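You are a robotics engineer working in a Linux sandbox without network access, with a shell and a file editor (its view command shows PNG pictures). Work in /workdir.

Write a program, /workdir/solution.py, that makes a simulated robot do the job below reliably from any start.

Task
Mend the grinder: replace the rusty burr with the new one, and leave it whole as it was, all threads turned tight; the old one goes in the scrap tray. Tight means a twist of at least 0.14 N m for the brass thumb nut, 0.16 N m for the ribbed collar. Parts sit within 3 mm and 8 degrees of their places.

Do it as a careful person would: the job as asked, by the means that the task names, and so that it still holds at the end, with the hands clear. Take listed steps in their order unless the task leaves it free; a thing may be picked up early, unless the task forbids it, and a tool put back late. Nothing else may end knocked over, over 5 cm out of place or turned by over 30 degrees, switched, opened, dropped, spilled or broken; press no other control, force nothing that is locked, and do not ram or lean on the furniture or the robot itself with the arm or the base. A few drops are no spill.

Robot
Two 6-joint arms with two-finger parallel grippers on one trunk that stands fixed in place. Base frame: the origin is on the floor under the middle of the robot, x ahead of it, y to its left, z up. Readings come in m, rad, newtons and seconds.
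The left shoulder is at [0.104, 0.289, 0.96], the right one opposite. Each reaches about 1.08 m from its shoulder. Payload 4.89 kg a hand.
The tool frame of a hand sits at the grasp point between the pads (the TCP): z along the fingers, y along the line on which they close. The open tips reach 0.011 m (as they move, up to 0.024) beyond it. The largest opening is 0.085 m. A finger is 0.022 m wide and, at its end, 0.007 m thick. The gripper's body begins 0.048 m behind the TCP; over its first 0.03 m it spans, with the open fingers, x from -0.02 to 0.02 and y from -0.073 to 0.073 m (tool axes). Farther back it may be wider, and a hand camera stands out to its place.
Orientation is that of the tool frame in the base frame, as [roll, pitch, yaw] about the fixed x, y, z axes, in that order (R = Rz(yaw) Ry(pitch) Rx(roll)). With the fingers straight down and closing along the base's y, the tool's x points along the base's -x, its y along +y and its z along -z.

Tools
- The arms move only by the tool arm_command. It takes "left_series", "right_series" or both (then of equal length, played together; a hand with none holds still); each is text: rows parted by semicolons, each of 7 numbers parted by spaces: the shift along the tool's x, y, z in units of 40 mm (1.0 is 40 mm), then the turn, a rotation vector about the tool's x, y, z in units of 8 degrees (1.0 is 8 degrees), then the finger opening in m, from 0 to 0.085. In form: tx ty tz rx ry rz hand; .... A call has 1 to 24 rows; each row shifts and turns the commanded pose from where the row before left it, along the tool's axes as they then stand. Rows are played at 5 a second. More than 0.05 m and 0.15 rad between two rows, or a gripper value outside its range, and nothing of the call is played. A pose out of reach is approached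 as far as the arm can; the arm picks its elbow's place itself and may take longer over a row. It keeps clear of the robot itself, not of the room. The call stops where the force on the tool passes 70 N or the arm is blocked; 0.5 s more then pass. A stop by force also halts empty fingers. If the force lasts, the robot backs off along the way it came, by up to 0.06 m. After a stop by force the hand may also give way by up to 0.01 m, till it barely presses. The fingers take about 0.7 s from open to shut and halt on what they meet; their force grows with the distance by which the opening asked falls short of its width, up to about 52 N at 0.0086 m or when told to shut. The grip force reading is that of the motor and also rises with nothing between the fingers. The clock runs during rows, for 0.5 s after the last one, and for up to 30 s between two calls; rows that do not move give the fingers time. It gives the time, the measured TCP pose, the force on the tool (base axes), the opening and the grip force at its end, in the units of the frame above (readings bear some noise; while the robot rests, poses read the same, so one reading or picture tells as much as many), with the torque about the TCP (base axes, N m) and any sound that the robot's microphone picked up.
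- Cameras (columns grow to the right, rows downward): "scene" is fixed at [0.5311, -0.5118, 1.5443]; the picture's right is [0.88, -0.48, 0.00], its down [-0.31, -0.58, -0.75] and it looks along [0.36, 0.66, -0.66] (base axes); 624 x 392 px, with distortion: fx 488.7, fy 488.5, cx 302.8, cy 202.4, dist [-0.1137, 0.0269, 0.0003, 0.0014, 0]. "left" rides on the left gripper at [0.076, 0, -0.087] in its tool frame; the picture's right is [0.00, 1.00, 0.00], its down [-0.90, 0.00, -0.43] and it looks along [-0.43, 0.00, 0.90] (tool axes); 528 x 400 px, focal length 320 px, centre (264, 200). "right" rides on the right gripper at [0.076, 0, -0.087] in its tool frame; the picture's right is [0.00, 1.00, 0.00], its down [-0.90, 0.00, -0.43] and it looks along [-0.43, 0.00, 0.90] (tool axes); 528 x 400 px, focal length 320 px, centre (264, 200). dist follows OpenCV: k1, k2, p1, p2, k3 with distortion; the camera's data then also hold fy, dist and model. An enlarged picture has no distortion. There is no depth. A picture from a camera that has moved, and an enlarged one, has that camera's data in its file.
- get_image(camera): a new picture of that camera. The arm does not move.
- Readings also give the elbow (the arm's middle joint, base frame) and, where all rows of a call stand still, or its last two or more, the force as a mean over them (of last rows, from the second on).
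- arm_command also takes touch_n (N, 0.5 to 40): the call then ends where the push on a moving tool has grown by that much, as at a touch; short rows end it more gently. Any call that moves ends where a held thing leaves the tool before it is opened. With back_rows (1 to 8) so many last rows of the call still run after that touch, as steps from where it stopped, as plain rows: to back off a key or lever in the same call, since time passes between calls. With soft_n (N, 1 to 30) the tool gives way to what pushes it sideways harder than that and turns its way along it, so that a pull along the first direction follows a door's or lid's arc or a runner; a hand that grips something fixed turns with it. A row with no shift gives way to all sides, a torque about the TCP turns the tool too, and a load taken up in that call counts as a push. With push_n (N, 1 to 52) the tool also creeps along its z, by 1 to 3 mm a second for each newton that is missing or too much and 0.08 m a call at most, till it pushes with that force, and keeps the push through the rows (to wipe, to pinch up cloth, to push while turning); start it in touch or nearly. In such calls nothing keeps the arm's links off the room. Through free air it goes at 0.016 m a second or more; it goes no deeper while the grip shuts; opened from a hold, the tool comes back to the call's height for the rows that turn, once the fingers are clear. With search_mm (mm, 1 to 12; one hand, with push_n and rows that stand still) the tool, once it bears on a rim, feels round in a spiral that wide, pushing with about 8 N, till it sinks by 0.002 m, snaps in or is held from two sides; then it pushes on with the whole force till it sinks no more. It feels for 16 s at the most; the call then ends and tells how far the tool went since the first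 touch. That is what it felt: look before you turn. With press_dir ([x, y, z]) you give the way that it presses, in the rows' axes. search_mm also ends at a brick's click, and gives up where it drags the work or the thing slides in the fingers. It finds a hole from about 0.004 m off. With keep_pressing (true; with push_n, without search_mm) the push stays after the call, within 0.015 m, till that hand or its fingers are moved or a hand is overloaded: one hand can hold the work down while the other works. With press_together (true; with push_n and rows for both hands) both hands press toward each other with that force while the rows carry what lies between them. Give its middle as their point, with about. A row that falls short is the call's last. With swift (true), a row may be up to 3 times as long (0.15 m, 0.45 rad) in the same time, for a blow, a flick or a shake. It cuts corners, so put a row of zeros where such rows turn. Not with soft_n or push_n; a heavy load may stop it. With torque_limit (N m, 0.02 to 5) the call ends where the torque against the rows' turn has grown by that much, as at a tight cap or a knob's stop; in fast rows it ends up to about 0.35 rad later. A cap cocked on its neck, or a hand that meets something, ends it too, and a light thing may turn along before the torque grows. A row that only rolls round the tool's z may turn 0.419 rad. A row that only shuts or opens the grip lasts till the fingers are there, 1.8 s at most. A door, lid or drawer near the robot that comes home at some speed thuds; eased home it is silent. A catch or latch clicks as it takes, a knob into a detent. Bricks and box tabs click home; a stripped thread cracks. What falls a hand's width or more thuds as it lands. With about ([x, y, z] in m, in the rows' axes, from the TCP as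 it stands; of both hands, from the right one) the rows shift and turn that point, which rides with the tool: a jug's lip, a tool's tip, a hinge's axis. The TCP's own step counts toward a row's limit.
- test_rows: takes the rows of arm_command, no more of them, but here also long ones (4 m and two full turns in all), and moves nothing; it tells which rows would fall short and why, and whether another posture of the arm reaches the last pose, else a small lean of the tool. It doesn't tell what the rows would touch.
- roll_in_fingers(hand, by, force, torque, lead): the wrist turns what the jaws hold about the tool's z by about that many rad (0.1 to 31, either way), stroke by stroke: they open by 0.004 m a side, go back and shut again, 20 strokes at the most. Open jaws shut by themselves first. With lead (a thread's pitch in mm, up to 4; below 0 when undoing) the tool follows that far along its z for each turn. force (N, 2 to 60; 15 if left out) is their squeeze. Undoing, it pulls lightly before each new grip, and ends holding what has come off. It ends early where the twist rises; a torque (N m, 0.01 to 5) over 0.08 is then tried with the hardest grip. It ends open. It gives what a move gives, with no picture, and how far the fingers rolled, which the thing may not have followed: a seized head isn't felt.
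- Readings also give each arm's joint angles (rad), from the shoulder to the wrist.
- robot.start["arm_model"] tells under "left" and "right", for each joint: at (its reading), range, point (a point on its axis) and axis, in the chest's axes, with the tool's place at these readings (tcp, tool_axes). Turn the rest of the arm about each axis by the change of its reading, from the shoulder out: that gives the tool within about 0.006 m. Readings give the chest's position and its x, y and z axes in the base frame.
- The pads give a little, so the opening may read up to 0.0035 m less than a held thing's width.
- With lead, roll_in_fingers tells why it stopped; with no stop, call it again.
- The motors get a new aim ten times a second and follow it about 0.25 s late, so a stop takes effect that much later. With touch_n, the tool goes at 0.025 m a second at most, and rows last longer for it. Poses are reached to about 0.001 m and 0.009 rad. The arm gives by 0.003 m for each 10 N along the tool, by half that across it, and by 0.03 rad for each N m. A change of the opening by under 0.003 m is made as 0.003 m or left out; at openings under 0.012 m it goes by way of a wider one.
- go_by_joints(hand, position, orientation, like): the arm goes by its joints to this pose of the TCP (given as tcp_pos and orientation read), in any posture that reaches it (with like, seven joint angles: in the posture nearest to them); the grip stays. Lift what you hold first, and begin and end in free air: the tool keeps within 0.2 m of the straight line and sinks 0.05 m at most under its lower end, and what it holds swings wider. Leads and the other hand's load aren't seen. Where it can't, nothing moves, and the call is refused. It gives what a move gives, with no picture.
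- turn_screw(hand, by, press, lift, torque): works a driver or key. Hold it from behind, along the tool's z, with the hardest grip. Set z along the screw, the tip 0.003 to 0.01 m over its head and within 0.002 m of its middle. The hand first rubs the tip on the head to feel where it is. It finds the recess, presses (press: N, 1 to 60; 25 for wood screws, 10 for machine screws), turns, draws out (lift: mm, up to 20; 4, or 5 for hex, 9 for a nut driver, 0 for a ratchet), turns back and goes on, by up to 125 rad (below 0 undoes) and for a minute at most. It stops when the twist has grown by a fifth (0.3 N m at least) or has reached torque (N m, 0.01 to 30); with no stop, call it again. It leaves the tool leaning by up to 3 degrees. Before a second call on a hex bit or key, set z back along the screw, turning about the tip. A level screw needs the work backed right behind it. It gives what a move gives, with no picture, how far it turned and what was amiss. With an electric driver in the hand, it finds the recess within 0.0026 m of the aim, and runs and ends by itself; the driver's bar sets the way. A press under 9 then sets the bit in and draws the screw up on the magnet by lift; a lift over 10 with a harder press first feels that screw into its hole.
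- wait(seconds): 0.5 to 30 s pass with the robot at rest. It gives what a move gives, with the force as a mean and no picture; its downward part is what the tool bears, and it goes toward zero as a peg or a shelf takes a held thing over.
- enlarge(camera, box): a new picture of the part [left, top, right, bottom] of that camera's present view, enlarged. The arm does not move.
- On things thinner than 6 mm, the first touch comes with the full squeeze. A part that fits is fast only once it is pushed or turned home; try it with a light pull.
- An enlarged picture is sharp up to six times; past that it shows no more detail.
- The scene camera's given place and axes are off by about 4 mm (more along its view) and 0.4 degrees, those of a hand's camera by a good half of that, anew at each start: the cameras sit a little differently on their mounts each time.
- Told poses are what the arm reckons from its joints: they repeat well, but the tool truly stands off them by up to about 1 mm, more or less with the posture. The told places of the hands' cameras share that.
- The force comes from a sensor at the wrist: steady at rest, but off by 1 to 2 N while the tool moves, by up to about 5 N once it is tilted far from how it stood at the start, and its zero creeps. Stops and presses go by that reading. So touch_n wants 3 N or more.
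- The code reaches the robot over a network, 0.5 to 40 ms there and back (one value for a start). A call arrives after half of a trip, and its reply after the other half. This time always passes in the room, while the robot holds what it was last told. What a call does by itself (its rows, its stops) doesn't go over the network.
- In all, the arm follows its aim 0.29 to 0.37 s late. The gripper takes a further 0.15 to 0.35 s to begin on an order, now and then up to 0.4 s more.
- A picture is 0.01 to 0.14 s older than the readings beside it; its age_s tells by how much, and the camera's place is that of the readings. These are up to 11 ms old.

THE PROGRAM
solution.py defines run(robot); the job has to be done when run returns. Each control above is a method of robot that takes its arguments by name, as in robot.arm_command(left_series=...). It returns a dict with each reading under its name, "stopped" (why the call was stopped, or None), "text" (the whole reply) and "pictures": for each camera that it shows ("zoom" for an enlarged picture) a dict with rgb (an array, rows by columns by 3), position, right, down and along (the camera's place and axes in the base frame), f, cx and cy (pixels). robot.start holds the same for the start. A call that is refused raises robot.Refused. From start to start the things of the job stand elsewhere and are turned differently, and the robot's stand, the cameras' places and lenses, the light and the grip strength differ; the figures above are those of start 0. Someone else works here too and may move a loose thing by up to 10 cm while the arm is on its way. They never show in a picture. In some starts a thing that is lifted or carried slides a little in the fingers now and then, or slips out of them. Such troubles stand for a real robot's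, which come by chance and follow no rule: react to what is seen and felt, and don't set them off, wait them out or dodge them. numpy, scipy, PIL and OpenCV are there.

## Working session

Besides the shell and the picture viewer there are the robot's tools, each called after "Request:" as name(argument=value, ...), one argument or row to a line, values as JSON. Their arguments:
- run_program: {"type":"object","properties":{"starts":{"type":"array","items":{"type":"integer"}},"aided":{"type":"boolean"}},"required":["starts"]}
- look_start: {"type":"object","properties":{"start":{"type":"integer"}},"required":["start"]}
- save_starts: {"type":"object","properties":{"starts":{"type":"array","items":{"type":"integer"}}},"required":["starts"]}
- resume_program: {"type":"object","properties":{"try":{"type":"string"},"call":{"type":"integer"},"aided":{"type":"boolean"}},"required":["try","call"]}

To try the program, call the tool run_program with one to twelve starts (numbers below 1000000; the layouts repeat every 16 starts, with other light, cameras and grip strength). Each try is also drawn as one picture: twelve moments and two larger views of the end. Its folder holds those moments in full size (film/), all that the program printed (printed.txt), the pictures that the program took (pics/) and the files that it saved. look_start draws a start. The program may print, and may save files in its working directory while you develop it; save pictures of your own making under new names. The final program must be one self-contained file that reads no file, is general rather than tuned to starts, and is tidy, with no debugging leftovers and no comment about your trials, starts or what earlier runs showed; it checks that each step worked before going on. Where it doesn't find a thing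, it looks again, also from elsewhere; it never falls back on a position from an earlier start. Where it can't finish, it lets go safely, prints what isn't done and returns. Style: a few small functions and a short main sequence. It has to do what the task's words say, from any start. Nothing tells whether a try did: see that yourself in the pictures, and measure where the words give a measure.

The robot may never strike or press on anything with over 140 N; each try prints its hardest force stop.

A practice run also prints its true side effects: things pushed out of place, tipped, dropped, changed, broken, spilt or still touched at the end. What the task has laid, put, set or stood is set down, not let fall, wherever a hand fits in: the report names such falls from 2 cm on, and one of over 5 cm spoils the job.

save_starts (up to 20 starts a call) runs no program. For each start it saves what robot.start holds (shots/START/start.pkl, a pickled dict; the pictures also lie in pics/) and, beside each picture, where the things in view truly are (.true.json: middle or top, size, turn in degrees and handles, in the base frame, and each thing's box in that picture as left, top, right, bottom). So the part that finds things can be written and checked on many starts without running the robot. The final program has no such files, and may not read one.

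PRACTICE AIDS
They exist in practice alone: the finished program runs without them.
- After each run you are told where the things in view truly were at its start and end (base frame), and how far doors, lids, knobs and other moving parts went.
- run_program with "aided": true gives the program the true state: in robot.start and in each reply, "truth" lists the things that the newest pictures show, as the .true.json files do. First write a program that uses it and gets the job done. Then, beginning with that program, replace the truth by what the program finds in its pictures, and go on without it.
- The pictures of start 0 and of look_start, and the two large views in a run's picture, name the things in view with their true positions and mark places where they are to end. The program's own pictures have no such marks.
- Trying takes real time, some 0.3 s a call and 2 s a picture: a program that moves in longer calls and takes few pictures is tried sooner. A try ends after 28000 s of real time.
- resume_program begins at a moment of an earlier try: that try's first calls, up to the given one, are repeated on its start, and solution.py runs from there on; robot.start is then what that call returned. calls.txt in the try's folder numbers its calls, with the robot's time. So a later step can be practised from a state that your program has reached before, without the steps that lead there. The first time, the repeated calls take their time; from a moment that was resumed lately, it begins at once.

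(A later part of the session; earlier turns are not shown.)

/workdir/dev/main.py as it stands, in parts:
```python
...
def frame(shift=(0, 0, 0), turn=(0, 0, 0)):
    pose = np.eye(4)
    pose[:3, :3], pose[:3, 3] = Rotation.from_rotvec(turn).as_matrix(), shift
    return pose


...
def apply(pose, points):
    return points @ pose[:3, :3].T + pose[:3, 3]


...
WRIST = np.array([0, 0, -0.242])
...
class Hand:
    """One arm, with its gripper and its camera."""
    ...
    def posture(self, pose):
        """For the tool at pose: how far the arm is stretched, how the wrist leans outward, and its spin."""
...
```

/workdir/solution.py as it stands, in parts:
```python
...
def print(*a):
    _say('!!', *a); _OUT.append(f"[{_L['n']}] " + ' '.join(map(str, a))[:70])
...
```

```bash
cd /workdir; sed -n 820,1200p dev/main.py; cat dev/hook.py; cat dev/inject.py; cat dev/ed.py
```

```text
        level = abs(part.pose[2, 3] - TABLE - part.seat) < 0.002 and slant(part.pose) < 0.07
        return level and (part in self.stack or self.is_on_axis(part.pose))

    def is_over_seat(self, part):
        x, y, z = (part.pose - self.seat_of(part))[:3, 3]
        return np.hypot(x, y) < 0.004 and -0.002 < z < 0.012 and slant(part.pose) < 0.07

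    def locate_tray(self):
        hand = self.hand
        for number in range(-1, len(OVERLOOKS)):
            if number < 0 and self.tray is not None:
                self.go(vantage(self.tray, 0.34, hand.bearing(self.tray)))
            tray = find_tray(hand.look() if number < 0 else self.overlook(number), self.grinder[:3, 3])
            if tray is not None:
                self.tray = tray
                return
        raise Lost('the scrap tray is nowhere to be seen')

    # ---- planning

    def strain(self, part, pose, hold):
        """How awkward it is to hold the part at pose in this way; infinite where it cannot be done."""
        hand, tool = self.hand, pose @ hold
        turned, on_axis = abs(hand.posture(tool)[2]), self.is_on_axis(pose) and slant(pose) < TOPPLED
        if turned > 2.9 or not hand.reaches(raised(tool, self.rise(part, pose) if on_axis else 0.025)):
            return np.inf
        if apply(tool, hull(part.span))[:, 2].min() < part.ground(pose)[2] + 0.0019:
            return np.inf
        gap = 1.0 if on_axis else self.clearance(apply(tool, hull(part.opening())), part)
        return np.inf if gap < 0.001 else 0.1 * turned + 2 * (turned > 1.9) + 30 * max(0.0, 0.012 - gap)

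    def plan(self, part, holds, goals):
        """The cost of the easiest hold that serves to take the part and to put it at one of the goals, and that hold."""
        least, best = np.inf, None
        for hold, cost in holds:
            cost += self.strain(part, part.pose, hold)
            cost += sum(0.3 * (norm(part.pose @ hold - tool) < 0.9) for tool in self.blocked)
            if cost < least:
                cost += min(self.strain(part, goal, hold) for goal in goals)
                least, best = (cost, hold) if cost < least else (least, best)
        return least, best

    def plan_rescue(self, part):
        """A hold on a part that has toppled or stands in a tight spot."""
        tilt, place, (x, y, _) = slant(part.pose), part.ground(part.pose), part.pose[:3, 2]
        yaws = np.arange(12) * np.pi / 6 if tilt > np.pi - ASKEW else [np.arctan2(y, x)]

        def option(kind, yaw):
            part.pose = part.resting(place, yaw, tilt)
            holds = kind(part)
            goals = [part.resting((*place[:2], TABLE + 0.25), yaw + turn, part.tilt) for turn in TURNS]
            return *self.plan(part, holds, goals), part.pose

        hold = self.plan(part, holds_from_above(part, LEANS), [part.pose])[1] if tilt < TOPPLED else None
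        for kind in (partial(holds_across, turn=RIGHTING), partial(holds_across, turn=0), holds_by_the_ends):
            if hold is None and tilt > TOPPLED:
                _, hold, part.pose = min((option(kind, yaw) for yaw in yaws), key=lambda option: option[0])
        if hold is None:
            raise Mishap(f'the fingers cannot get at the {part.name}')
        return hold

    def free_spot(self, part, hold):
        """A place on the bench for a part held in this way: roomy, clear of the hand and near the grinder."""
        places, room = self.room
        for other in self.parts:
            if other is not part and other.pose is not None:
                room = np.minimum(room, norm((places - other.pose[:3, 3])[:, :2], axis=1) - other.radius - 0.01)
        costs = 0.15 * norm(places - self.grinder[:3, 3], axis=1) - np.minimum(room - part.radius, 0.045)
        tips, best, least = np.outer((-1, 1), (0, part.span / 2 + 0.015, 0)), None, np.inf
        for index, turn in itertools.product(np.argsort(costs), TURNS):
            if costs[index] < least and room[index] > part.radius + 0.008:
                spot = part.resting(places[index], heading(part.pose) + turn, part.tilt)
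                lengthwise = np.sin(part.tilt) * abs(np.cos(heading(spot) - self.hand.bearing(spot)))
                cost = costs[index] + 0.02 * self.strain(part, spot, hold) + 0.03 * lengthwise
                if cost < least and all(room[norm(places - tip, axis=1).argmin()] > 0 for tip in apply(spot @ hold, tips)):
                    cost += max(0.0, 0.035 - self.clearance(apply(spot @ hold, hull(part.opening())), part))
                    best, least = (spot, cost) if cost < least else (best, least)
        if best is None:
            raise Mishap(f'there is no room for the {part.name}')
        return best

    def seats(self, part):
        return [self.seat_of(part) @ upright((0, 0, 0), 2 * np.pi * k / part.ways) for k in range(part.ways)]

    # ---- handling

    def reach_for(self, part, hold):
        hand, tool = self.hand, part.pose @ hold
        hand.opening = part.opening()
        self.go(hand.eased(tool @ frame((0, 0, -0.045)) if part.aside and slant(part.pose) > TOPPLED else raised(tool, 0.045)))
        if hand.feel(tool):
            self.blocked.append(tool)
            raise Mishap(f'the fingers met something on their way to the {part.name}')

    def take(self, part, hold):
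        """Grips the part, unscrews it if need be and lifts it clear."""
        hand, fitted = self.hand, self.is_on_axis(part.pose)
        self.reach_for(part, hold)
        if part.pitch and self.is_over_seat(part):
            self.unscrew(part)
        else:
            hold = hold @ frame((1, 0, 1) * (inv(part.pose @ hold) @ hand.pose)[:3, 3])
        hand.set_fingers(0)
        if abs(hand.read('opening') - part.span) > 0.003:
            raise Mishap(f'the fingers did not close on the {part.name}')
        hand.part, hand.hold, part.tight = part, hold, False
        self.stack = [other for other in self.stack if other is not part]
        if fitted:
            self.lift()

    def lift(self):
        """Draws the held part straight up, till it is clear of the grinder."""
        hand, part = self.hand, self.hand.part
        if hand.feel(hand.eased(raised(hand.aim, self.rise(part, hand.pose @ inv(hand.hold)))), 12):
            self.let_go()
            raise Mishap(f'the {part.name} is caught')

    def check_hold(self):
        """Sees how far the part has slid down in the fingers."""
        hand, part = self.hand, self.hand.part
        hand.move(hand.aim, rest=1)
        pose = hand.pose @ inv(hand.hold)
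        view = hand.look(pose, 1.2 * part.radius + 0.008)
        seen = view.sweep(part.outline, raised(pose, -0.004), (0.0006, 0.0006, 0.007, 0, 0, 0))
        seen, share = view.fit(part.outline, seen, (0.0005, 0.0005, 0.003, 0, 0, 0))
        if share > 0.3:
            hand.hold = raised(hand.hold, (pose - seen)[2, 3])

    def lower(self, goal, beyond):
        """Lowers the held part toward goal till it bears."""
        hand = self.hand
        foot = np.array([0, 0, -hand.part.height])
        x, y, _ = apply(hand.aim @ inv(hand.hold), foot) - apply(hand.pose @ inv(hand.hold), foot)
        if not hand.feel(frame((x, y, -beyond)) @ goal @ hand.hold, 4):
            raise Mishap(f'there is nothing under the {hand.part.name}')

    def gap(self, goal):
        """How far the held part is above goal."""
        return (self.hand.pose @ inv(self.hand.hold) - goal)[2, 3]

    def let_go(self):
        hand, part = self.hand, self.hand.part
        opening = (part.span if part else hand.read('opening')) + 0.022
        if part:
            hand.part, part.pose, part.fallen = None, hand.pose @ inv(hand.hold), part.tilt > 0
        hand.set_fingers(min(WIDE_OPEN, opening))
        hand.move(hand.eased(raised(hand.aim, 0.035)))

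    def set_down(self, spot):
        hand = self.hand
        self.go(raised(spot, 0.025) @ hand.hold)
        if slant(hand.part.pose) < TOPPLED:
            self.check_hold()
        hand.move(raised(spot, 0.015) @ hand.hold, rest=1)
        self.lower(spot, 0.015)
        if self.gap(spot) > 0.008:
            raise Mishap(f'something is in the way of the {hand.part.name}')
        self.let_go()

    def set_aside(self, part, hold):
        spot = self.free_spot(part, hold)
        self.take(part, hold)
        self.set_down(spot)

    def insert(self, seat):
        """Lowers the held part onto its seat or the start of its thread, feeling round for the way in."""
        hand, part = self.hand, self.hand.part
        rise, start = self.rise(part, seat), raised(seat, part.travel)
        self.go(raised(seat, rise) @ hand.hold)
        self.check_hold()
        for turn in (0, 0.07, -0.07):
            hand.move(raised(seat, rise) @ upright((0, 0, 0), turn) @ hand.hold, rest=1)
            self.lower(start @ upright((0, 0, 0), turn), 0.006)
            for _ in range(3):
                if self.gap(start) > 0.002:
                    hand.press(8, search_mm=3)
            hand.press(3)
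            if norm((hand.pose @ inv(hand.hold) - seat)[:2, 3]) > 0.0045:
                break
            if self.gap(start) < 0.002:
                return
            self.lift()
        raise Mishap(f'the {part.name} does not go in')

    def unscrew(self, part):
        if not self.is_seated(part):        # a thread that has only just caught binds till it is turned in
            self.hand.roll(by=0.6, force=30, lead=1000 * part.pitch, torque=part.twist)
        for _ in range(8):
            stop, _ = self.hand.roll(by=-31, force=60, lead=-1000 * part.pitch)
            if 'come off' in stop:
                return
            if stop or self.hand.pose[2, 3] - part.pose[2, 3] > 0.015 + fingertip(part.width) - part.depth:
                break
        raise Mishap(f'the {part.name} does not come off its thread')

    def screw_on(self, part):
        """Turns the part home, and then feels whether it bears the twist that it should."""
        hand, turned = self.hand, 0
        hand.part = None
        part.pose = self.seat_of(part)
        while turned < 2 * np.pi * part.travel / part.pitch + 8:
            stop, rolled = hand.roll(by=31, force=30, lead=1000 * part.pitch, torque=part.twist + 0.08)
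            turned += rolled + 1
            if stop:
                break
        hand.opening = part.width + 0.011
        part.tight = 'nothing' not in stop and self.bears(part.twist + 0.08)
        self.let_go()

    def bears(self, twist):
        """Turns on with the hardest grip, in small steps; tells whether the twist grew that far."""
        hand = self.hand
        if hand.posture(hand.aim)[2] > 1.5:
            hand.move(hand.aim @ frame(turn=(0, 0, -1.5)))
        hand.note(self.robot.wait(seconds=3))
        free, times = hand.read('wrist_torque')[2], 0
        hand.set_fingers(0)
        for _ in range(15):
            hand.move(hand.aim @ frame(turn=(0, 0, 0.03)))
            times += int((hand.read('wrist_torque')[2] - free) / twist)
            if times >= 2:
                return True
        return False

    def recover(self):
        """After a mishap: puts down what the hand still holds and draws back."""
        hand = self.hand
        for _ in range(3):
            try:
                if not hand.part:
                    return self.let_go()
                if self.is_on_axis(hand.pose @ inv(hand.hold)):
                    self.lift()
                self.survey()
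                return self.set_down(self.free_spot(hand.part, hand.hold))
            except Mishap as mishap:
                print(mishap)
        if hand.part:
            hand.feel(raised(hand.aim, TABLE - hand.aim[2, 3]))
        self.let_go()

    # ---- the steps

    def attempt(self, part, goals, act):
        """Acts on a part with a hold that suits one of the goals; where there is none, gives it a better stand."""
        holds = holds_from_above(part, [0] if part.pitch else [tilt for tilt in LEANS if 0 <= tilt < 0.6])
        _, hold = self.plan(part, holds if slant(part.pose) < ASKEW and self.hand is self.hands[0] else [], goals)
        if hold is None:
            self.survey()
            self.set_aside(part, self.plan_rescue(part))
        else:
            act(hold)

    def repeat(self, part, is_done, goals, act):
        """Acts on a part till a look at it shows that the step is done."""
        self.blocked, searches = [], 0
        for left in range(TRIES, -1, -1):
            try:
                self.locate(part)
                if is_done():
                    return
                if left:
                    self.attempt(part, goals(), act)
            except Mishap as mishap:
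                print(mishap)
                self.recover()
                searches += isinstance(mishap, Lost)
                if searches == SEARCHES:
                    break
                if self.blocked:
                    self.locate_neighbours(part)
        raise Mishap(f'giving up on the {part.name}')

    def begin(self):
        """Finds the grinder, chooses the hand, and finds the rest with that hand's camera."""
        pictures = (self.robot.get_image(camera='scene') if k else self.robot.start for k in range(3))
        found = (find_grinder(reply['pictures']['scene']) for reply in pictures)
        self.grinder = next((pose for pose in found if pose is not None), None)
        if self.grinder is None:
            raise Lost('the grinder is nowhere to be seen')
        self.hands.sort(key=lambda hand: hand.distance(self.grinder))
        self.look_round()
        if self.stretch(self.hands[1]) < self.stretch(self.hands[0]):
            self.hands.reverse()
            self.look_round()

    def look_round(self):
        lid = self.stack[-1]
        lid.measured = False
        self.take_over(self.hands[0])
        self.locate(lid)
        self.survey()
        if self.tray is None:
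            self.locate_tray()
        self.locate(self.new_burr)

    def stretch(self, hand):
        """How near this hand comes to the end of its reach in the job."""
        grinder, burr, tray = (hand.distance(pose) for pose in (self.grinder, self.new_burr.pose, self.tray))
        return max(grinder - 0.89, burr - 1.0, tray - 1.04, 0)

    def put_aside(self, part):
        def is_done():
            return part.pose[2, 3] < TABLE + part.height + 0.008 and slant(part.pose) < 0.07

        self.survey()
        self.repeat(part, is_done, lambda: [part.pose], lambda hold: self.set_aside(part, hold))

    def scrap(self, part):
        def spots():
            return [raised(self.tray, part.height) @ upright((0, 0, 0), k * np.pi / 4) for k in range(8)]

        def act(hold):
            self.take(part, hold)
            self.locate_tray()
            self.set_down(min(spots(), key=lambda spot: self.strain(part, spot, hold)))

        def is_done():
            return all(abs((inv(self.tray) @ part.pose)[:2, 3]) < TRAY_SIZE / 2 - 0.01) and not part.fallen

        self.locate_tray()
        self.repeat(part, is_done, spots, act)
        self.new_burr.seat, self.new_burr.measured = part.seat, True

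    def mount(self, part):
        def act(hold):
            if part.pitch and self.is_over_seat(part) and not part.tight:
                self.reach_for(part, hold)
            else:
                self.take(part, hold)
                self.locate(self.stack[-1])
                if part.key is not None:
                    self.grinder = find_heading(self.hand.look(), self.grinder)
                self.insert(min(self.seats(part), key=lambda seat: self.strain(part, seat, hold)))
            self.screw_on(part) if part.pitch else self.let_go()

        def is_done():
            return self.is_seated(part) and (part.tight if part.pitch else not part.fallen)

        self.repeat(part, is_done, lambda: self.seats(part), act)

    def stand_clear(self):
        if self.hand:
            if self.hand.part:
                self.recover()
            self.go(frame(self.hand.shoulder * (1, 0.8, 1) + (0.4, 0, 0.15)) @ downward(0, 0))


def run(robot):
    job = Job(robot)
    old_burr, *others = job.stack[1:]
    steps = [('find the things', job.begin, ())]
    steps += [(f'take off the {part.name}', job.put_aside, (part,)) for part in others[::-1]]
    steps += [('scrap the rusty burr', job.scrap, (old_burr,))]
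    steps += [(f'fit the {part.name}', job.mount, (part,)) for part in [job.new_burr, *others]]
    steps += [('check the scrap tray', job.scrap, (old_burr,))]
    try:
        while steps:
            _, step, arguments = steps[0]
            step(*arguments)
            job.take_over(job.hands[0])
            steps.pop(0)
        print('The grinder is mended.')
    except (Mishap, robot.Refused) as mishap:
        print(f'Stopped: {mishap}. Not done: ' + ', '.join(name for name, _, _ in steps))
    try:
        job.stand_clear()
    except (Mishap, robot.Refused) as mishap:
        print(f'The hand is not drawn back: {mishap}')


# ======== development logging only ========
import pickle as _pk, sys as _sys, traceback as _tb, time as _tm
np.set_printoptions(precision=2, suppress=True, linewidth=200)
_run = run
_L = dict(n=0, t=0, truth={}, views=[], last=None, tq=[])
_NAME = {'rusty burr': 'rusty burr', 'thumb nut': 'brass thumb nut', 'ring burr': 'ring burr', 'collar': 'ribbed collar', 'hopper': 'bean hopper', 'lid': 'hopper lid', 'new burr': 'new burr', 'neck': 'coffee grinder'}
import builtins as _bi
_LOG = open('log.txt', 'w'); _OUT = []
def _say(*a): _bi.print(f"[{_L['n']} {_L['t']:.0f}s]", *a, file=_LOG, flush=True)
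def print(*a):
    _say('!!', *a); _OUT.append(f"[{_L['n']}] " + ' '.join(map(str, a))[:70])
class _Robot:
    def __init__(s, r): s._r = r; s.start = r.start; s.Refused = r.Refused
    def __getattr__(s, k):
        f = getattr(s._r, k)
        def g(**kw):
            _L['n'] += 1
            r = f(**kw); _L['t'] = r.get('time', _L['t']); _L['last'] = r
            _L['tq'].append(r.get(_L.get('side', 'left') + '_wrist_torque', [0] * 3)[2])
            if 'out of reach' in r['text']: _say('  REACH', r['text'].split('out of reach')[1][:150])
            if r.get('pictures'):
                for t in r.get('truth') or []: _L['truth'][t['name']] = (t, _L['n'])
            if k == 'roll_in_fingers': _say('  roll', kw['by'], 'rolled', r.get('fingers rolled'), 'z', r[kw['hand'] + '_tcp_pos'][2], 'F', r[kw['hand'] + '_contact_force'], (r['stopped'] or '')[:70])
            elif r['stopped'] and 'touch_n' not in kw: _say('  STOP', r['stopped'][:150])
            snd = [l for l in r['text'].split('\n') if 'sound' in l.lower() or 'heard' in l.lower()]
            if snd: _say('  SOUND', snd); 'thud' in snd[0] and _OUT.append(f"[{_L['n']}] thud")
            return r
        return g
def _truth(part):
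    for k, (t, n) in _L['truth'].items():
        if n == _L['n'] and (k == _NAME[part.name] or (part.name == 'rusty burr' and ('old' in k or 'rust' in k)) or (part.name == 'ring burr' and ('outer' in k or 'ring' in k))): return t
def _wrap(cls, name, after=None, before=None):
    f = getattr(cls, name)
    def g(s, *a, **k):
        b = before(s, *a) if before else None
        r = f(s, *a, **k)
        if after: after(s, r, b, *a)
        return r
    setattr(cls, name, g)
def _look(s, v, b, *a):
    _L['views'].append(dict(n=_L['n'], camera=v.camera.copy(), tool=s.pose.copy(), f=v.focal, c=v.centre, at=a[0].copy() if a else None, held=s.part and s.part.name, hold=s.hold, by=_sys._getframe(2).f_code.co_name, truth=_L['last'].get('truth')))
_wrap(Hand, 'look', _look)
_wrap(Job, 'take_over', lambda s, r, b, hand: (_L.update(side=hand.side, hand=hand), b is hand or _say('HAND', hand.side)), lambda s, hand: s.hand)
_wrap(Hand, 'calibrate', lambda s, r, b, v: (_L.update(side=s.side, hand=s), _say('calibrate', s.side, r, (s.mount - CAMERA)[:3, 3] * 1e3)))
def _fit(s, r, b, *a): _L['share'] = r[1]; _L['fit'] = r[0]
_wrap(View, 'fit', _fit)
def _shows(s, r, b, part, guess, *a):
    _L['views'][-1].setdefault('shows', []).append((part.name, guess.copy(), _L['fit'].copy(), _L['share'], r is not None))
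    if r is not None: _L['fit'] = r
    if r is None:
        if _L['share'] > 0.4 or _L['views'][-1]['by'] == 'inspect': _say('    no', part.name, guess[:3, 3] * 1e3, 'share %.2f' % _L['share'])
    else:
        _L['raw'] = r.copy()
        if _L['views'][-1]['by'] != 'inspect': _say('    sighted', part.name, r[:3, 3] * 1e3, 'share %.2f' % _L['share'])
_wrap(View, 'shows', _shows)
def _located(s, r, b, part):
    t = _truth(part); p = part.pose if slant(part.pose) > 0.07 else _L['raw']; e = ''
    if t and part.name != 'neck': e = f"err {((p[:3, 3] - [*t['centre'][:2], t['foot_top_z'][1]]) if t['tilt'] < 5 else apply(p, part.middle) - t['centre']) * 1e3} yaw {np.degrees(heading(p)):.1f} true {t['yaw']} tilt {t['tilt']}"
    d = '' if b is None else (p - b)[:3, 3] * 1e3
    _say('located', part.name, p[:3, 3] * 1e3, 'sl %.1f share %.2f' % (np.degrees(slant(p)), _L['share']), 'vs expected', d, e, 'SEATED' if s.is_seated(part) else '', 'G %.1f' % np.degrees(heading(s.grinder)))
_wrap(Job, 'locate', _located, lambda s, part: None if part.pose is None else part.pose.copy())
def _held(s, r, b):
    h = s.hand; d = inv(h.hold) - inv(b); raw = inv(h.pose) @ _L['fit']
    _say('  hold', h.part.name, 'in tool', inv(b)[:3, 3] * 1e3, 'changed', d[:3, 3] * 1e3, 'turn %.1f' % np.degrees(Rotation.from_matrix((b @ inv(h.hold))[:3, :3]).magnitude()), 'share %.2f' % _L['share'], 'op', h.read('opening'), 'ff', h.read('finger_force'))
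_wrap(Job, 'check_hold', _held, lambda s: s.hand.hold.copy())
_wrap(Job, 'lower', lambda s, r, b, goal, *a: (_L.update(job=s, goal=goal), _say('  lower gap %.1f' % (s.gap(goal) * 1e3), 'F', s.hand.read('contact_force'))))
_wrap(Hand, 'press', lambda s, r, b, f: _say('  press', f, 'off', (s.pose @ inv(s.hold) - _L['goal'])[:3, 3] * 1e3, 'F', s.read('contact_force'), (s.reply['stopped'] or '')[30:100]))
_wrap(Job, 'bears', lambda s, r, b, *a: _say('  bears', r, _L['tq'][b:], 'z', s.hand.read('tcp_pos')[2]), lambda s, t: len(_L['tq']))
_wrap(Job, 'take', lambda s, r, b, part, hold: _say('  took', part.name, 'tilt %.0f' % np.degrees(np.pi - slant(s.hand.aim)), 'op', s.hand.read('opening'), 'ff', s.hand.read('finger_force')))
for _k in ('put_aside', 'scrap', 'mount'): _wrap(Job, _k, None, lambda s, part, k=_k: _say('=====', k, part.name))
_wrap(Job, 'recover', None, lambda s: _say('RECOVER holding', s.hand.part and s.hand.part.name, s.hand.read('tcp_pos'), 'ff', s.hand.read('finger_force')))
def _over(s, r, b, number, *a):
    f = _sys._getframe(2)
    if f.f_code.co_name == 'seek_standing':
        part = f.f_locals['part']; t = _truth(part)
        if part.pose is not None and f.f_locals['height'] == f.f_locals['heights'][0]: _say('    searching', number, part.name, t and (t['centre'], t['foot_top_z'], 'tilt', t['tilt'], 'yaw', t['yaw']))
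_wrap(Job, 'overlook', _over)
def _tumbled(s, r, b, part, guess, spread, may_be):
    _L['views'][-1]['tumbled'] = (part.name, guess.copy(), spread, r)
    if r is not None:
        _L['raw'] = r.copy(); _L['share'] = s.snap(part, r)[1]
        _say('    tumbled', spread, part.name, apply(r, part.middle) * 1e3, 'tilt %.0f axis %.0f share %.2f' % (np.degrees(slant(r)), np.degrees(np.arctan2(r[1, 2], r[0, 2])), _L['share']))
    elif spread < 0.05: _say('    not tumbled', part.name, guess[:3, 3] * 1e3)
_wrap(View, 'tumbled', _tumbled)
_wrap(Job, 'plan_rescue', lambda s, r, b, part: _say('  rescue', part.name, 'slant %.0f -> %.0f span %.1f tool tilt %.0f in part %.0f' % (np.degrees(slant(part.pose)), np.degrees(part.tilt), part.span * 1e3, np.degrees(np.pi - slant(part.pose @ r)), np.degrees(np.pi - slant(r))), 'spin %.2f' % s.hand.posture(part.pose @ r)[2]))
def run(robot):
    t0 = _tm.process_time()
    try: _run(_Robot(robot))
    except Exception: _tb.print_exc(file=_LOG); _OUT.append(_tb.format_exc()[-400:])
    finally:
        _say('end; cpu %.0f' % (_tm.process_time() - t0)); _pk.dump(_L['views'], open('views.pkl', 'wb'))
        _O = [o for o in _OUT if o != 'DROP' and 'slipped' not in o and 'thud' not in o]; _bi.print(_OUT.count('DROP'), 'drops', sum('slipped' in o for o in _OUT), 'slips', ' | '.join(_O if len(_O) < 6 else _O[:3] + ['...'] + _O[-2:]))

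# ======== development: drop the carried part now and then ========
import random as _rnd
_CHANCE, _ONLY = 0.5, None
def _arm(s, part):
    if 'rng' not in _L: _L['rng'] = _rnd.Random(repr(s.robot.start['left_tcp_pos']) + repr(s.robot.start['pictures']['left']['rgb'][::50, ::50].sum()))
    g = _L['rng']; _L['drop'] = g.randint(2, 26) if g.random() < _CHANCE and (not _ONLY or part.name in _ONLY) else None
for _k in ('put_aside', 'scrap', 'mount'): _wrap(Job, _k, None, _arm)
_getattr = _Robot.__getattr__
def _inject(s, k):
    f = _getattr(s, k)
    if k != 'arm_command': return f
    def g(**kw):
        hand = _L.get('hand')
        if not (hand and hand.part and _L.get('drop')) or 'push_n' in kw or kw.get('touch_n') == 4: return f(**kw)
        key = hand.side + '_series'; rows = kw[key].split('; ')
        if len(rows) <= _L['drop']:
            _L['drop'] -= len(rows) - 1; return f(**kw)
        n, _L['drop'] = _L['drop'], None; w = '%.4f' % (hand.part.span + 0.012)
        rows = rows[:n] + [r.rsplit(' ', 1)[0] + ' ' + w for r in (rows[n:] + ['0 0 0 0 0 0 0'] * 3)[:3]]
        f(**{key: '; '.join(rows[:24])}); r = dict(f(**{key: '0 0 0 0 0 0 0'}))
        _say('INJECTED DROP', hand.part.name, r[hand.side + '_tcp_pos']); _OUT.append('DROP')
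        r['stopped'] = 'the held thing left the tool'
        return r
    return g
_Robot.__getattr__ = _inject
import re, ast
class Ed:
    def __init__(e, path='dev/main.py'): e.path = path; e.s = open(path).read()
    def rep(e, a, b, n=1):
        assert e.s.count(a) == n, (a, e.s.count(a))
        e.s = e.s.replace(a, b)
    def span(e, name):
        node = ast.parse(e.s)
        for part in name.split('.'): node = next(n for n in node.body if getattr(n, 'name', None) == part)
        return node.lineno - 1 - len(node.decorator_list), node.end_lineno
    def get(e, name):
        a, b = e.span(name); return '\n'.join(e.s.split('\n')[a:b])
    def put(e, name, new):
        a, b = e.span(name); L = e.s.split('\n')
        e.s = '\n'.join(L[:a] + (new.strip('\n').split('\n') if new else []) + L[b + (0 if new else 1):])
    def after(e, name, new):
        e.put(name, e.get(name) + ('\n\n' if '.' in name else '\n\n\n') + new.strip('\n'))
    def save(e): ast.parse(e.s); open(e.path, 'w').write(e.s)
```

```bash
cd /workdir; grep -n "posture(" dev/main.py dev/hook.py dev/fake.py; grep -n -B8 -A6 "forearm" runs/040_start5/log.txt | cut -c1-220 | head -60; sed -n 1,40p dev/fake.py; sed -n 158,168p runs/040_start5/calls.txt | cut -c1-200
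```

```text
dev/main.py:492:    def posture(self, pose):
dev/main.py:502:        stretch, lean, _ = self.posture(pose)
dev/main.py:518:        spin = self.posture(goal)[2] - self.posture(start)[2]
dev/main.py:753:            if hand.reaches(pose) and hand.posture(pose)[0] > 0.4:
dev/main.py:843:        turned, on_axis = abs(hand.posture(tool)[2]), self.is_on_axis(pose) and slant(pose) < TOPPLED
dev/main.py:1032:        if hand.posture(hand.aim)[2] > 1.5:
dev/hook.py:87:_wrap(Job, 'plan_rescue', lambda s, r, b, part: _say('  rescue', part.name, 'slant %.0f -> %.0f span %.1f tool tilt %.0f in part %.0f' % (np.degrees(slant(part.pose)), np.degrees(part.tilt), part.span * 1e3, np.degrees(np.pi - slant(part.pose @ r)), np.degrees(np.pi - slant(r))), 'spin %.2f' % s.hand.posture(part.pose @ r)[2]))
48-[139 282s]     no collar [779.78 119.59 876.39] share 0.42
49-[144 283s]     no collar [781.38 119.59 875.  ] share 0.46
50-[145 283s]     no collar [788.58 117.19 875.  ] share 0.44
51-[148 287s]     tumbled 0.1 collar [923.64 230.36 768.82] tilt 90 axis 134 share 0.71
52-[150 290s]     tumbled 0.015 collar [924.28 230.65 769.14] tilt 89 axis -46 share 0.77
53-[150 290s] located collar [937.09 217.32 769.59] sl 88.6 share 0.77 vs expected [-56.79   0.6    0.89] err [-0.72  0.65  0.14] yaw 134.0 true 44.0 tilt 90  G -120.6
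54-[153 294s]   rescue collar slant 89 -> 17 span 56.0 tool tilt 9 in part 97 spin -2.39
55-[157 306s]   took collar tilt 9 op 0.0575 ff 37.8
56:[160 314s]   STOP stopped in row 7 (left hand): the arm was blocked (forearm on something outside); the commanded pose is now the measured one
57:[160 314s] !! stopped in row 7 (left hand): the arm was blocked (forearm on something outside); the commanded pose is now the measured one
58-[160 314s] RECOVER holding collar [0.7394, 0.4195, 0.8409] ff 37.6
59:[166 332s]   STOP stopped in row 7 (left hand): the arm was blocked (forearm on something outside); the commanded pose is now the measured one
60:[166 332s] !! stopped in row 7 (left hand): the arm was blocked (forearm on something outside); the commanded pose is now the measured one
61-[174 351s]   lower gap -0.5 F [-3.2, -2.0, -1.4]
62-[180 360s]     tumbled 0.015 collar [588.25 374.38 759.46] tilt 2 axis 168 share 0.74
63-[181 360s] located collar [588.47 374.42 777.58] sl 0.2 share 0.79 vs expected [-2.18  2.95 -5.66] err [-0.53  0.42  0.58] yaw -132.6 true 77.0 tilt 0  G -120.6
64-[181 360s] ===== put_aside ring burr
65-[187 369s] located ring burr [817.28 124.8  859.28] sl 0.2 share 0.79 vs expected [ 0.7  -0.39 -0.72] err [ 0.28  0.8  -0.72] yaw -120.7 true -120.0 tilt 0 SEATED G -120.6
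66-[191 377s]   took ring burr tilt 0 op 0.0408 ff 37.4
import sys; sys.path.insert(0, 'dev')
from main import *
np.set_printoptions(precision=3, suppress=True, linewidth=200)
class R:
    start = {'stopped': None, 'text': '', **{f'{s}_tcp_pos': [0.55, y, 1.15] for s, y in (('left', .45), ('right', -.2))}, **{f'{s}_orientation': [np.pi, 0, np.pi] for s in ('left', 'right')}}
def make(side, g, yaw, tray=None, stack=()):
    job = Job(R); job.hand = Hand(R, side); job.grinder = upright((*g, TABLE), np.radians(yaw))
    job.tray = tray and upright((*tray[:2], TABLE + TRAY_FLOOR), np.radians(tray[2]))
    job.stack = [job.neck] + [p for p in job.parts if p.name in stack]
    for p in job.stack: p.pose = job.seat_of(p)
    return job
def lay(job, name, middle, axis, tilt):
    p = next(p for p in job.parts if p.name == name); p.fallen = True
    p.pose = upright(middle, np.radians(axis)) @ frame(turn=(0, np.radians(tilt), 0)) @ frame(-p.middle); return p
158 307.6 s arm_command
159 311.4 s arm_command
160 314.0 s arm_command
161 315.6 s arm_command
162 322.0 s arm_command
163 323.0 s arm_command
164 323.0 s get_image
165 328.9 s arm_command
166 331.6 s arm_command
167 333.2 s arm_command
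168 338.7 s arm_command
```

```bash
cd /workdir; cp dev/main.py solution.py; cat >> solution.py <<'E'

def run(robot):
    s = robot.start
    print({k: v for k, v in s.items() if k.startswith('left')})
    h = Hand(robot, 'left')
    x, y, z = apply(h.pose, WRIST) - h.shoulder
    out = np.sqrt(x * x + y * y - 0.133 ** 2); a = np.arctan2(y, x) + np.arctan2(0.133, out)
    st, lean, spin = h.posture(h.pose)
    print(st, lean, spin, h.shoulder + apply(frame(turn=(0, 0, a)), np.array((out, 0, z)) - 0.0997 * np.array([np.cos(lean), 0, np.sin(lean)])))
E
```

```text
(no output)
```

Request:
resume_program(
  try="runs/040_start5",
  call=160,
  aided=true,
)

```text
start 5: the program ran to its end; ended at 314 s after 0 calls; force stops 0; side effects: cg collar is still touched; picture: runs/041_start5/film.png
truly, at the start (base frame, m): coffee grinder middle [0.813, 0.127, 0.808], turned -120.0 degrees; new burr middle [0.894, -0.015, 0.755], turned 9.0 degrees; bean hopper middle [0.817, 0.124, 0.899], turned -120.0 degrees; hopper lid middle [0.817, 0.124, 0.941], turned -120.0 degrees; ribbed collar middle [0.817, 0.124, 0.857], turned -120.0 degrees; scrap top [0.808, -0.121, 0.744], turned 104.0 degrees
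truly, at the end (base frame, m): coffee grinder middle [0.813, 0.127, 0.808], turned -120.0 degrees; new burr middle [0.894, -0.015, 0.755], turned 9.0 degrees; ring burr middle [0.817, 0.124, 0.847], turned -120.0 degrees; bean hopper middle [0.705, 0.213, 0.775], turned -122.0 degrees; hopper lid middle [0.727, 0.014, 0.754], turned -52.0 degrees; brass thumb nut middle [0.817, 0.124, 0.872], turned -120.0 degrees; ribbed collar middle [0.747, 0.411, 0.828], turned 81.0 degrees; rusty burr middle [0.817, 0.124, 0.85], turned -120.0 degrees; scrap top [0.808, -0.121, 0.744], turned 104.0 degrees; yellow plug middle [0.836, 0.465, 0.746], turned -90.0 degrees; yellow plug middle [0.836, 0.505, 0.746], turned -90.0 degrees; purple plug middle [0.836, 0.54, 0.746], turned -90.0 degrees; purple plug middle [0.836, 0.58, 0.746], turned -90.0 degrees; black plug middle [0.836, 0.614, 0.746], turned -90.0 degrees; yellow lead middle [0.969, 0.485, 0.742]; purple lead middle [0.969, 0.56, 0.742]
truly, parts that move: spares box lid flap turns from 90 (shut) to 0 (open) degrees: 0 at the start, 0 to 0 on the way, 0 at the end
{'left_tcp_pos': [0.7394, 0.4194, 0.841], 'left_orientation': [-3.133, -1.405, -0.812], 'left_contact_force': [-3.0, -2.0, -2.3], 'left_wrist_torque': [-0.1, -0.31, 0.48], 'left_opening': 0.0575, 'left_finger_force': 36.7, 'left_joint angles': [-0.571, 1.014, 0.0, 1.874, 3.749, 0.257, 2.447], 'left_elbow': [0.3671, 0.6091, 1.185], "left joints allow a turn about the tool's z of": [5.411, -0.524]}
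0.48557971489302043 0.8651483137697572 -2.4509844366927807 [0.44747901 0.66826842 0.80504688]
```

```bash
cd /workdir; cat dev/t20.py | head -40; echo ------; cat dev/t21.py | head -40; echo -----; cat dev/t23.py | head -50
```

```text
import sys, glob, pickle, time; sys.path.insert(0, 'dev')
from main import *
from ov import load, draw
from PIL import Image
np.set_printoptions(precision=1, suppress=True)
parts = {p.name: p for p in make_parts()}; ims = []
for name, ns in (('thumb nut', (84, 102, 104)), ('new burr', (85, 108, 110)), ('collar', (87, 120, 122)), ('hopper', (88, 126, 128)), ('ring burr', (86, 114, 116))):
    for n in ns:
        view, rgb, v = load('032_start49', n); p = parts[name]; rgb = rgb.copy()
        t0 = time.time(); pose = view.tumbled(p, p.resting((*v['at'][:2, 3] + (0.003, -0.002), TABLE), 0), 0.015, lambda pose: True)
        if pose is None: print(name, n, None)
        else:
            print(name, n, 'share %.2f/%.2f tilt %.0f axis %.0f' % (view.snap(p, pose)[1], view.snap(p, pose @ frame(2 * p.middle, (0, np.pi, 0)))[1], np.degrees(slant(pose)), np.degrees(np.arctan2(pose[1, 2], pose[0, 2]))), (apply(pose, p.middle) - v['at'][:3, 3]) * 1e3, '%.1fs' % (time.time() - t0))
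            draw(rgb, view, p.silhouette(apply(inv(pose), view.camera[:3, 3])), pose)
        ims.append(cv2.resize(rgb, (396, 300), interpolation=cv2.INTER_AREA))
Image.fromarray(np.hstack([np.vstack(ims[k:k + 3]) for k in range(0, len(ims), 3)])).save('dev/o.png')
------
"""offline check of check_hold variants"""
import sys, glob, pickle; sys.path.insert(0, 'dev')
from main import *
from ov import load
np.set_printoptions(precision=1, suppress=True)
N = {'thumb nut': 'brass thumb nut', 'collar': 'ribbed collar', 'hopper': 'bean hopper', 'lid': 'hopper lid'}
parts = {p.name: p for p in make_parts()}; res = {}
for run in sorted(sum((glob.glob(f'runs/{r}_*') for r in sys.argv[1:]), [])):
    try: views = pickle.load(open(run + '/views.pkl', 'rb'))
    except Exception: continue
    for v in views:
        if v['by'] != 'check_hold' or not v['truth']: continue
        t = [t for t in v['truth'] if t['name'] == N.get(v['held'], v['held'])]
        if not t: continue
        t = t[0]; part = parts[v['held']]; pose = v['tool'] @ inv(v['hold'])
        try: view, rgb, _ = load(run[5:], v['n'])
        except Exception: continue
        true = t['centre'][2] + part.height / 2 - (0.00975 if v['held'] == 'lid' else 0) - pose[2, 3]
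        out = []
        for k, outline in enumerate((part.outline, part.silhouette(apply(inv(pose), view.camera[:3, 3])))):
            seen = view.sweep(outline, raised(pose, -0.004), (0.0006, 0.0006, 0.007, 0, 0, 0))
            seen, share = view.fit(outline, seen, (0.0005, 0.0005, 0.003, 0, 0, 0))
            err = ((seen - pose)[2, 3] - true) * 1e3
            res.setdefault((v['held'], k), []).append((err, share)); out.append((err, share))
        if abs(true) > 0.003 or t['tilt'] > 1 or max(abs(o[0]) for o in out) > 2.5: print(run[5:], v['n'], v['held'], 'tilt', t['tilt'], 'true %.1f' % (true * 1e3), ' | '.join('err %.1f share %.2f' % o for o in out))
for k, r in res.items():
    r = np.array(r); print(k, len(r), 'err mean %.2f sd %.2f' % (r[:, 0].mean(), r[:, 0].std()), 'share min %.2f med %.2f' % (r[:, 1].min(), np.median(r[:, 1])))
-----
"""tumbled on every recorded view in which the true part lies within the searched patch; and false positives elsewhere"""
import sys, glob, pickle; sys.path.insert(0, 'dev')
from main import *
from ov import load
from multiprocessing import Pool
np.set_printoptions(precision=1, suppress=True)
N = {'thumb nut': 'brass thumb nut', 'collar': 'ribbed collar', 'hopper': 'bean hopper', 'lid': 'hopper lid'}
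parts = {p.name: p for p in make_parts()}
def one(a):
    run, v, t, there = a
    name, guess, spread, old = v['tumbled']; part = parts[name]
    view, rgb, _ = load(run, v['n'])
    others = [np.array(o['centre']) for o in v['truth'] if o['name'] in [N.get(k, k) for k in parts] and o is not t]
    level = part.ground(guess)[2]
    pose = view.tumbled(part, guess, spread, lambda p: abs(part.ground(p)[2] - level) < 0.014 and all(norm((apply(p, part.middle) - o)[:2]) > 0.015 for o in others))
    ok = pose is not None and t is not None and norm((apply(pose, part.middle) - t['centre'])[:2]) < 0.004 + part.radius / 8 and min(abs(np.degrees(slant(pose)) - t['tilt']), abs(180 - np.degrees(slant(pose)) - t['tilt']) + 8) < 12
    kind = 'hit' if ok else 'MISS' if pose is None and there else 'none' if pose is None else 'WRONG' if there else 'FALSE'
    return kind, run, v['n'], name, spread, t and t['tilt'], pose is not None and ('%.0f share %.2f' % (np.degrees(slant(pose)), view.snap(part, pose)[1]) + ' c %.2f' % view.contrast(part, pose), apply(pose, part.middle) * 1e3)
jobs = []
for run in sorted(sum((glob.glob(f'runs/{r}') for r in sys.argv[2:]), [])):
    seen = set(); last = {}
    for v in pickle.load(open(run + '/views.pkl', 'rb')):
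        last.update({t['name']: t for t in v['truth'] or []})
        if 'tumbled' not in v: continue
        name, guess, spread, _ = v['tumbled']; part = parts[name]
        t = next((t for t in v['truth'] if t['name'] == N.get(name, name)), None) or last.get(N.get(name, name))
        there = t is not None and abs((apply(guess, part.middle) - t['centre'])[:2]).max() < spread and abs(t['centre'][2] - apply(guess, part.middle)[2]) < 0.03
        key = (name, spread, tuple(np.round(guess[:2, 3] / 0.01)), tuple(np.round(v['camera'][:3, 3] / 0.02)), round(heading(v['tool']), 1))
        if key in seen: continue
        seen.add(key)
        if there or sys.argv[1] == 'all' or sys.argv[1] == 'old' and v['tumbled'][3] is not None: jobs.append((run[5:], v, t, there))
with Pool(2) as p: res = p.map(one, jobs, 2)
for r in res:
    if r[0] not in ('hit', 'none'): print(*r)
print({k: sum(r[0] == k for r in res) for k in ('hit', 'MISS', 'WRONG', 'FALSE', 'none')})
```

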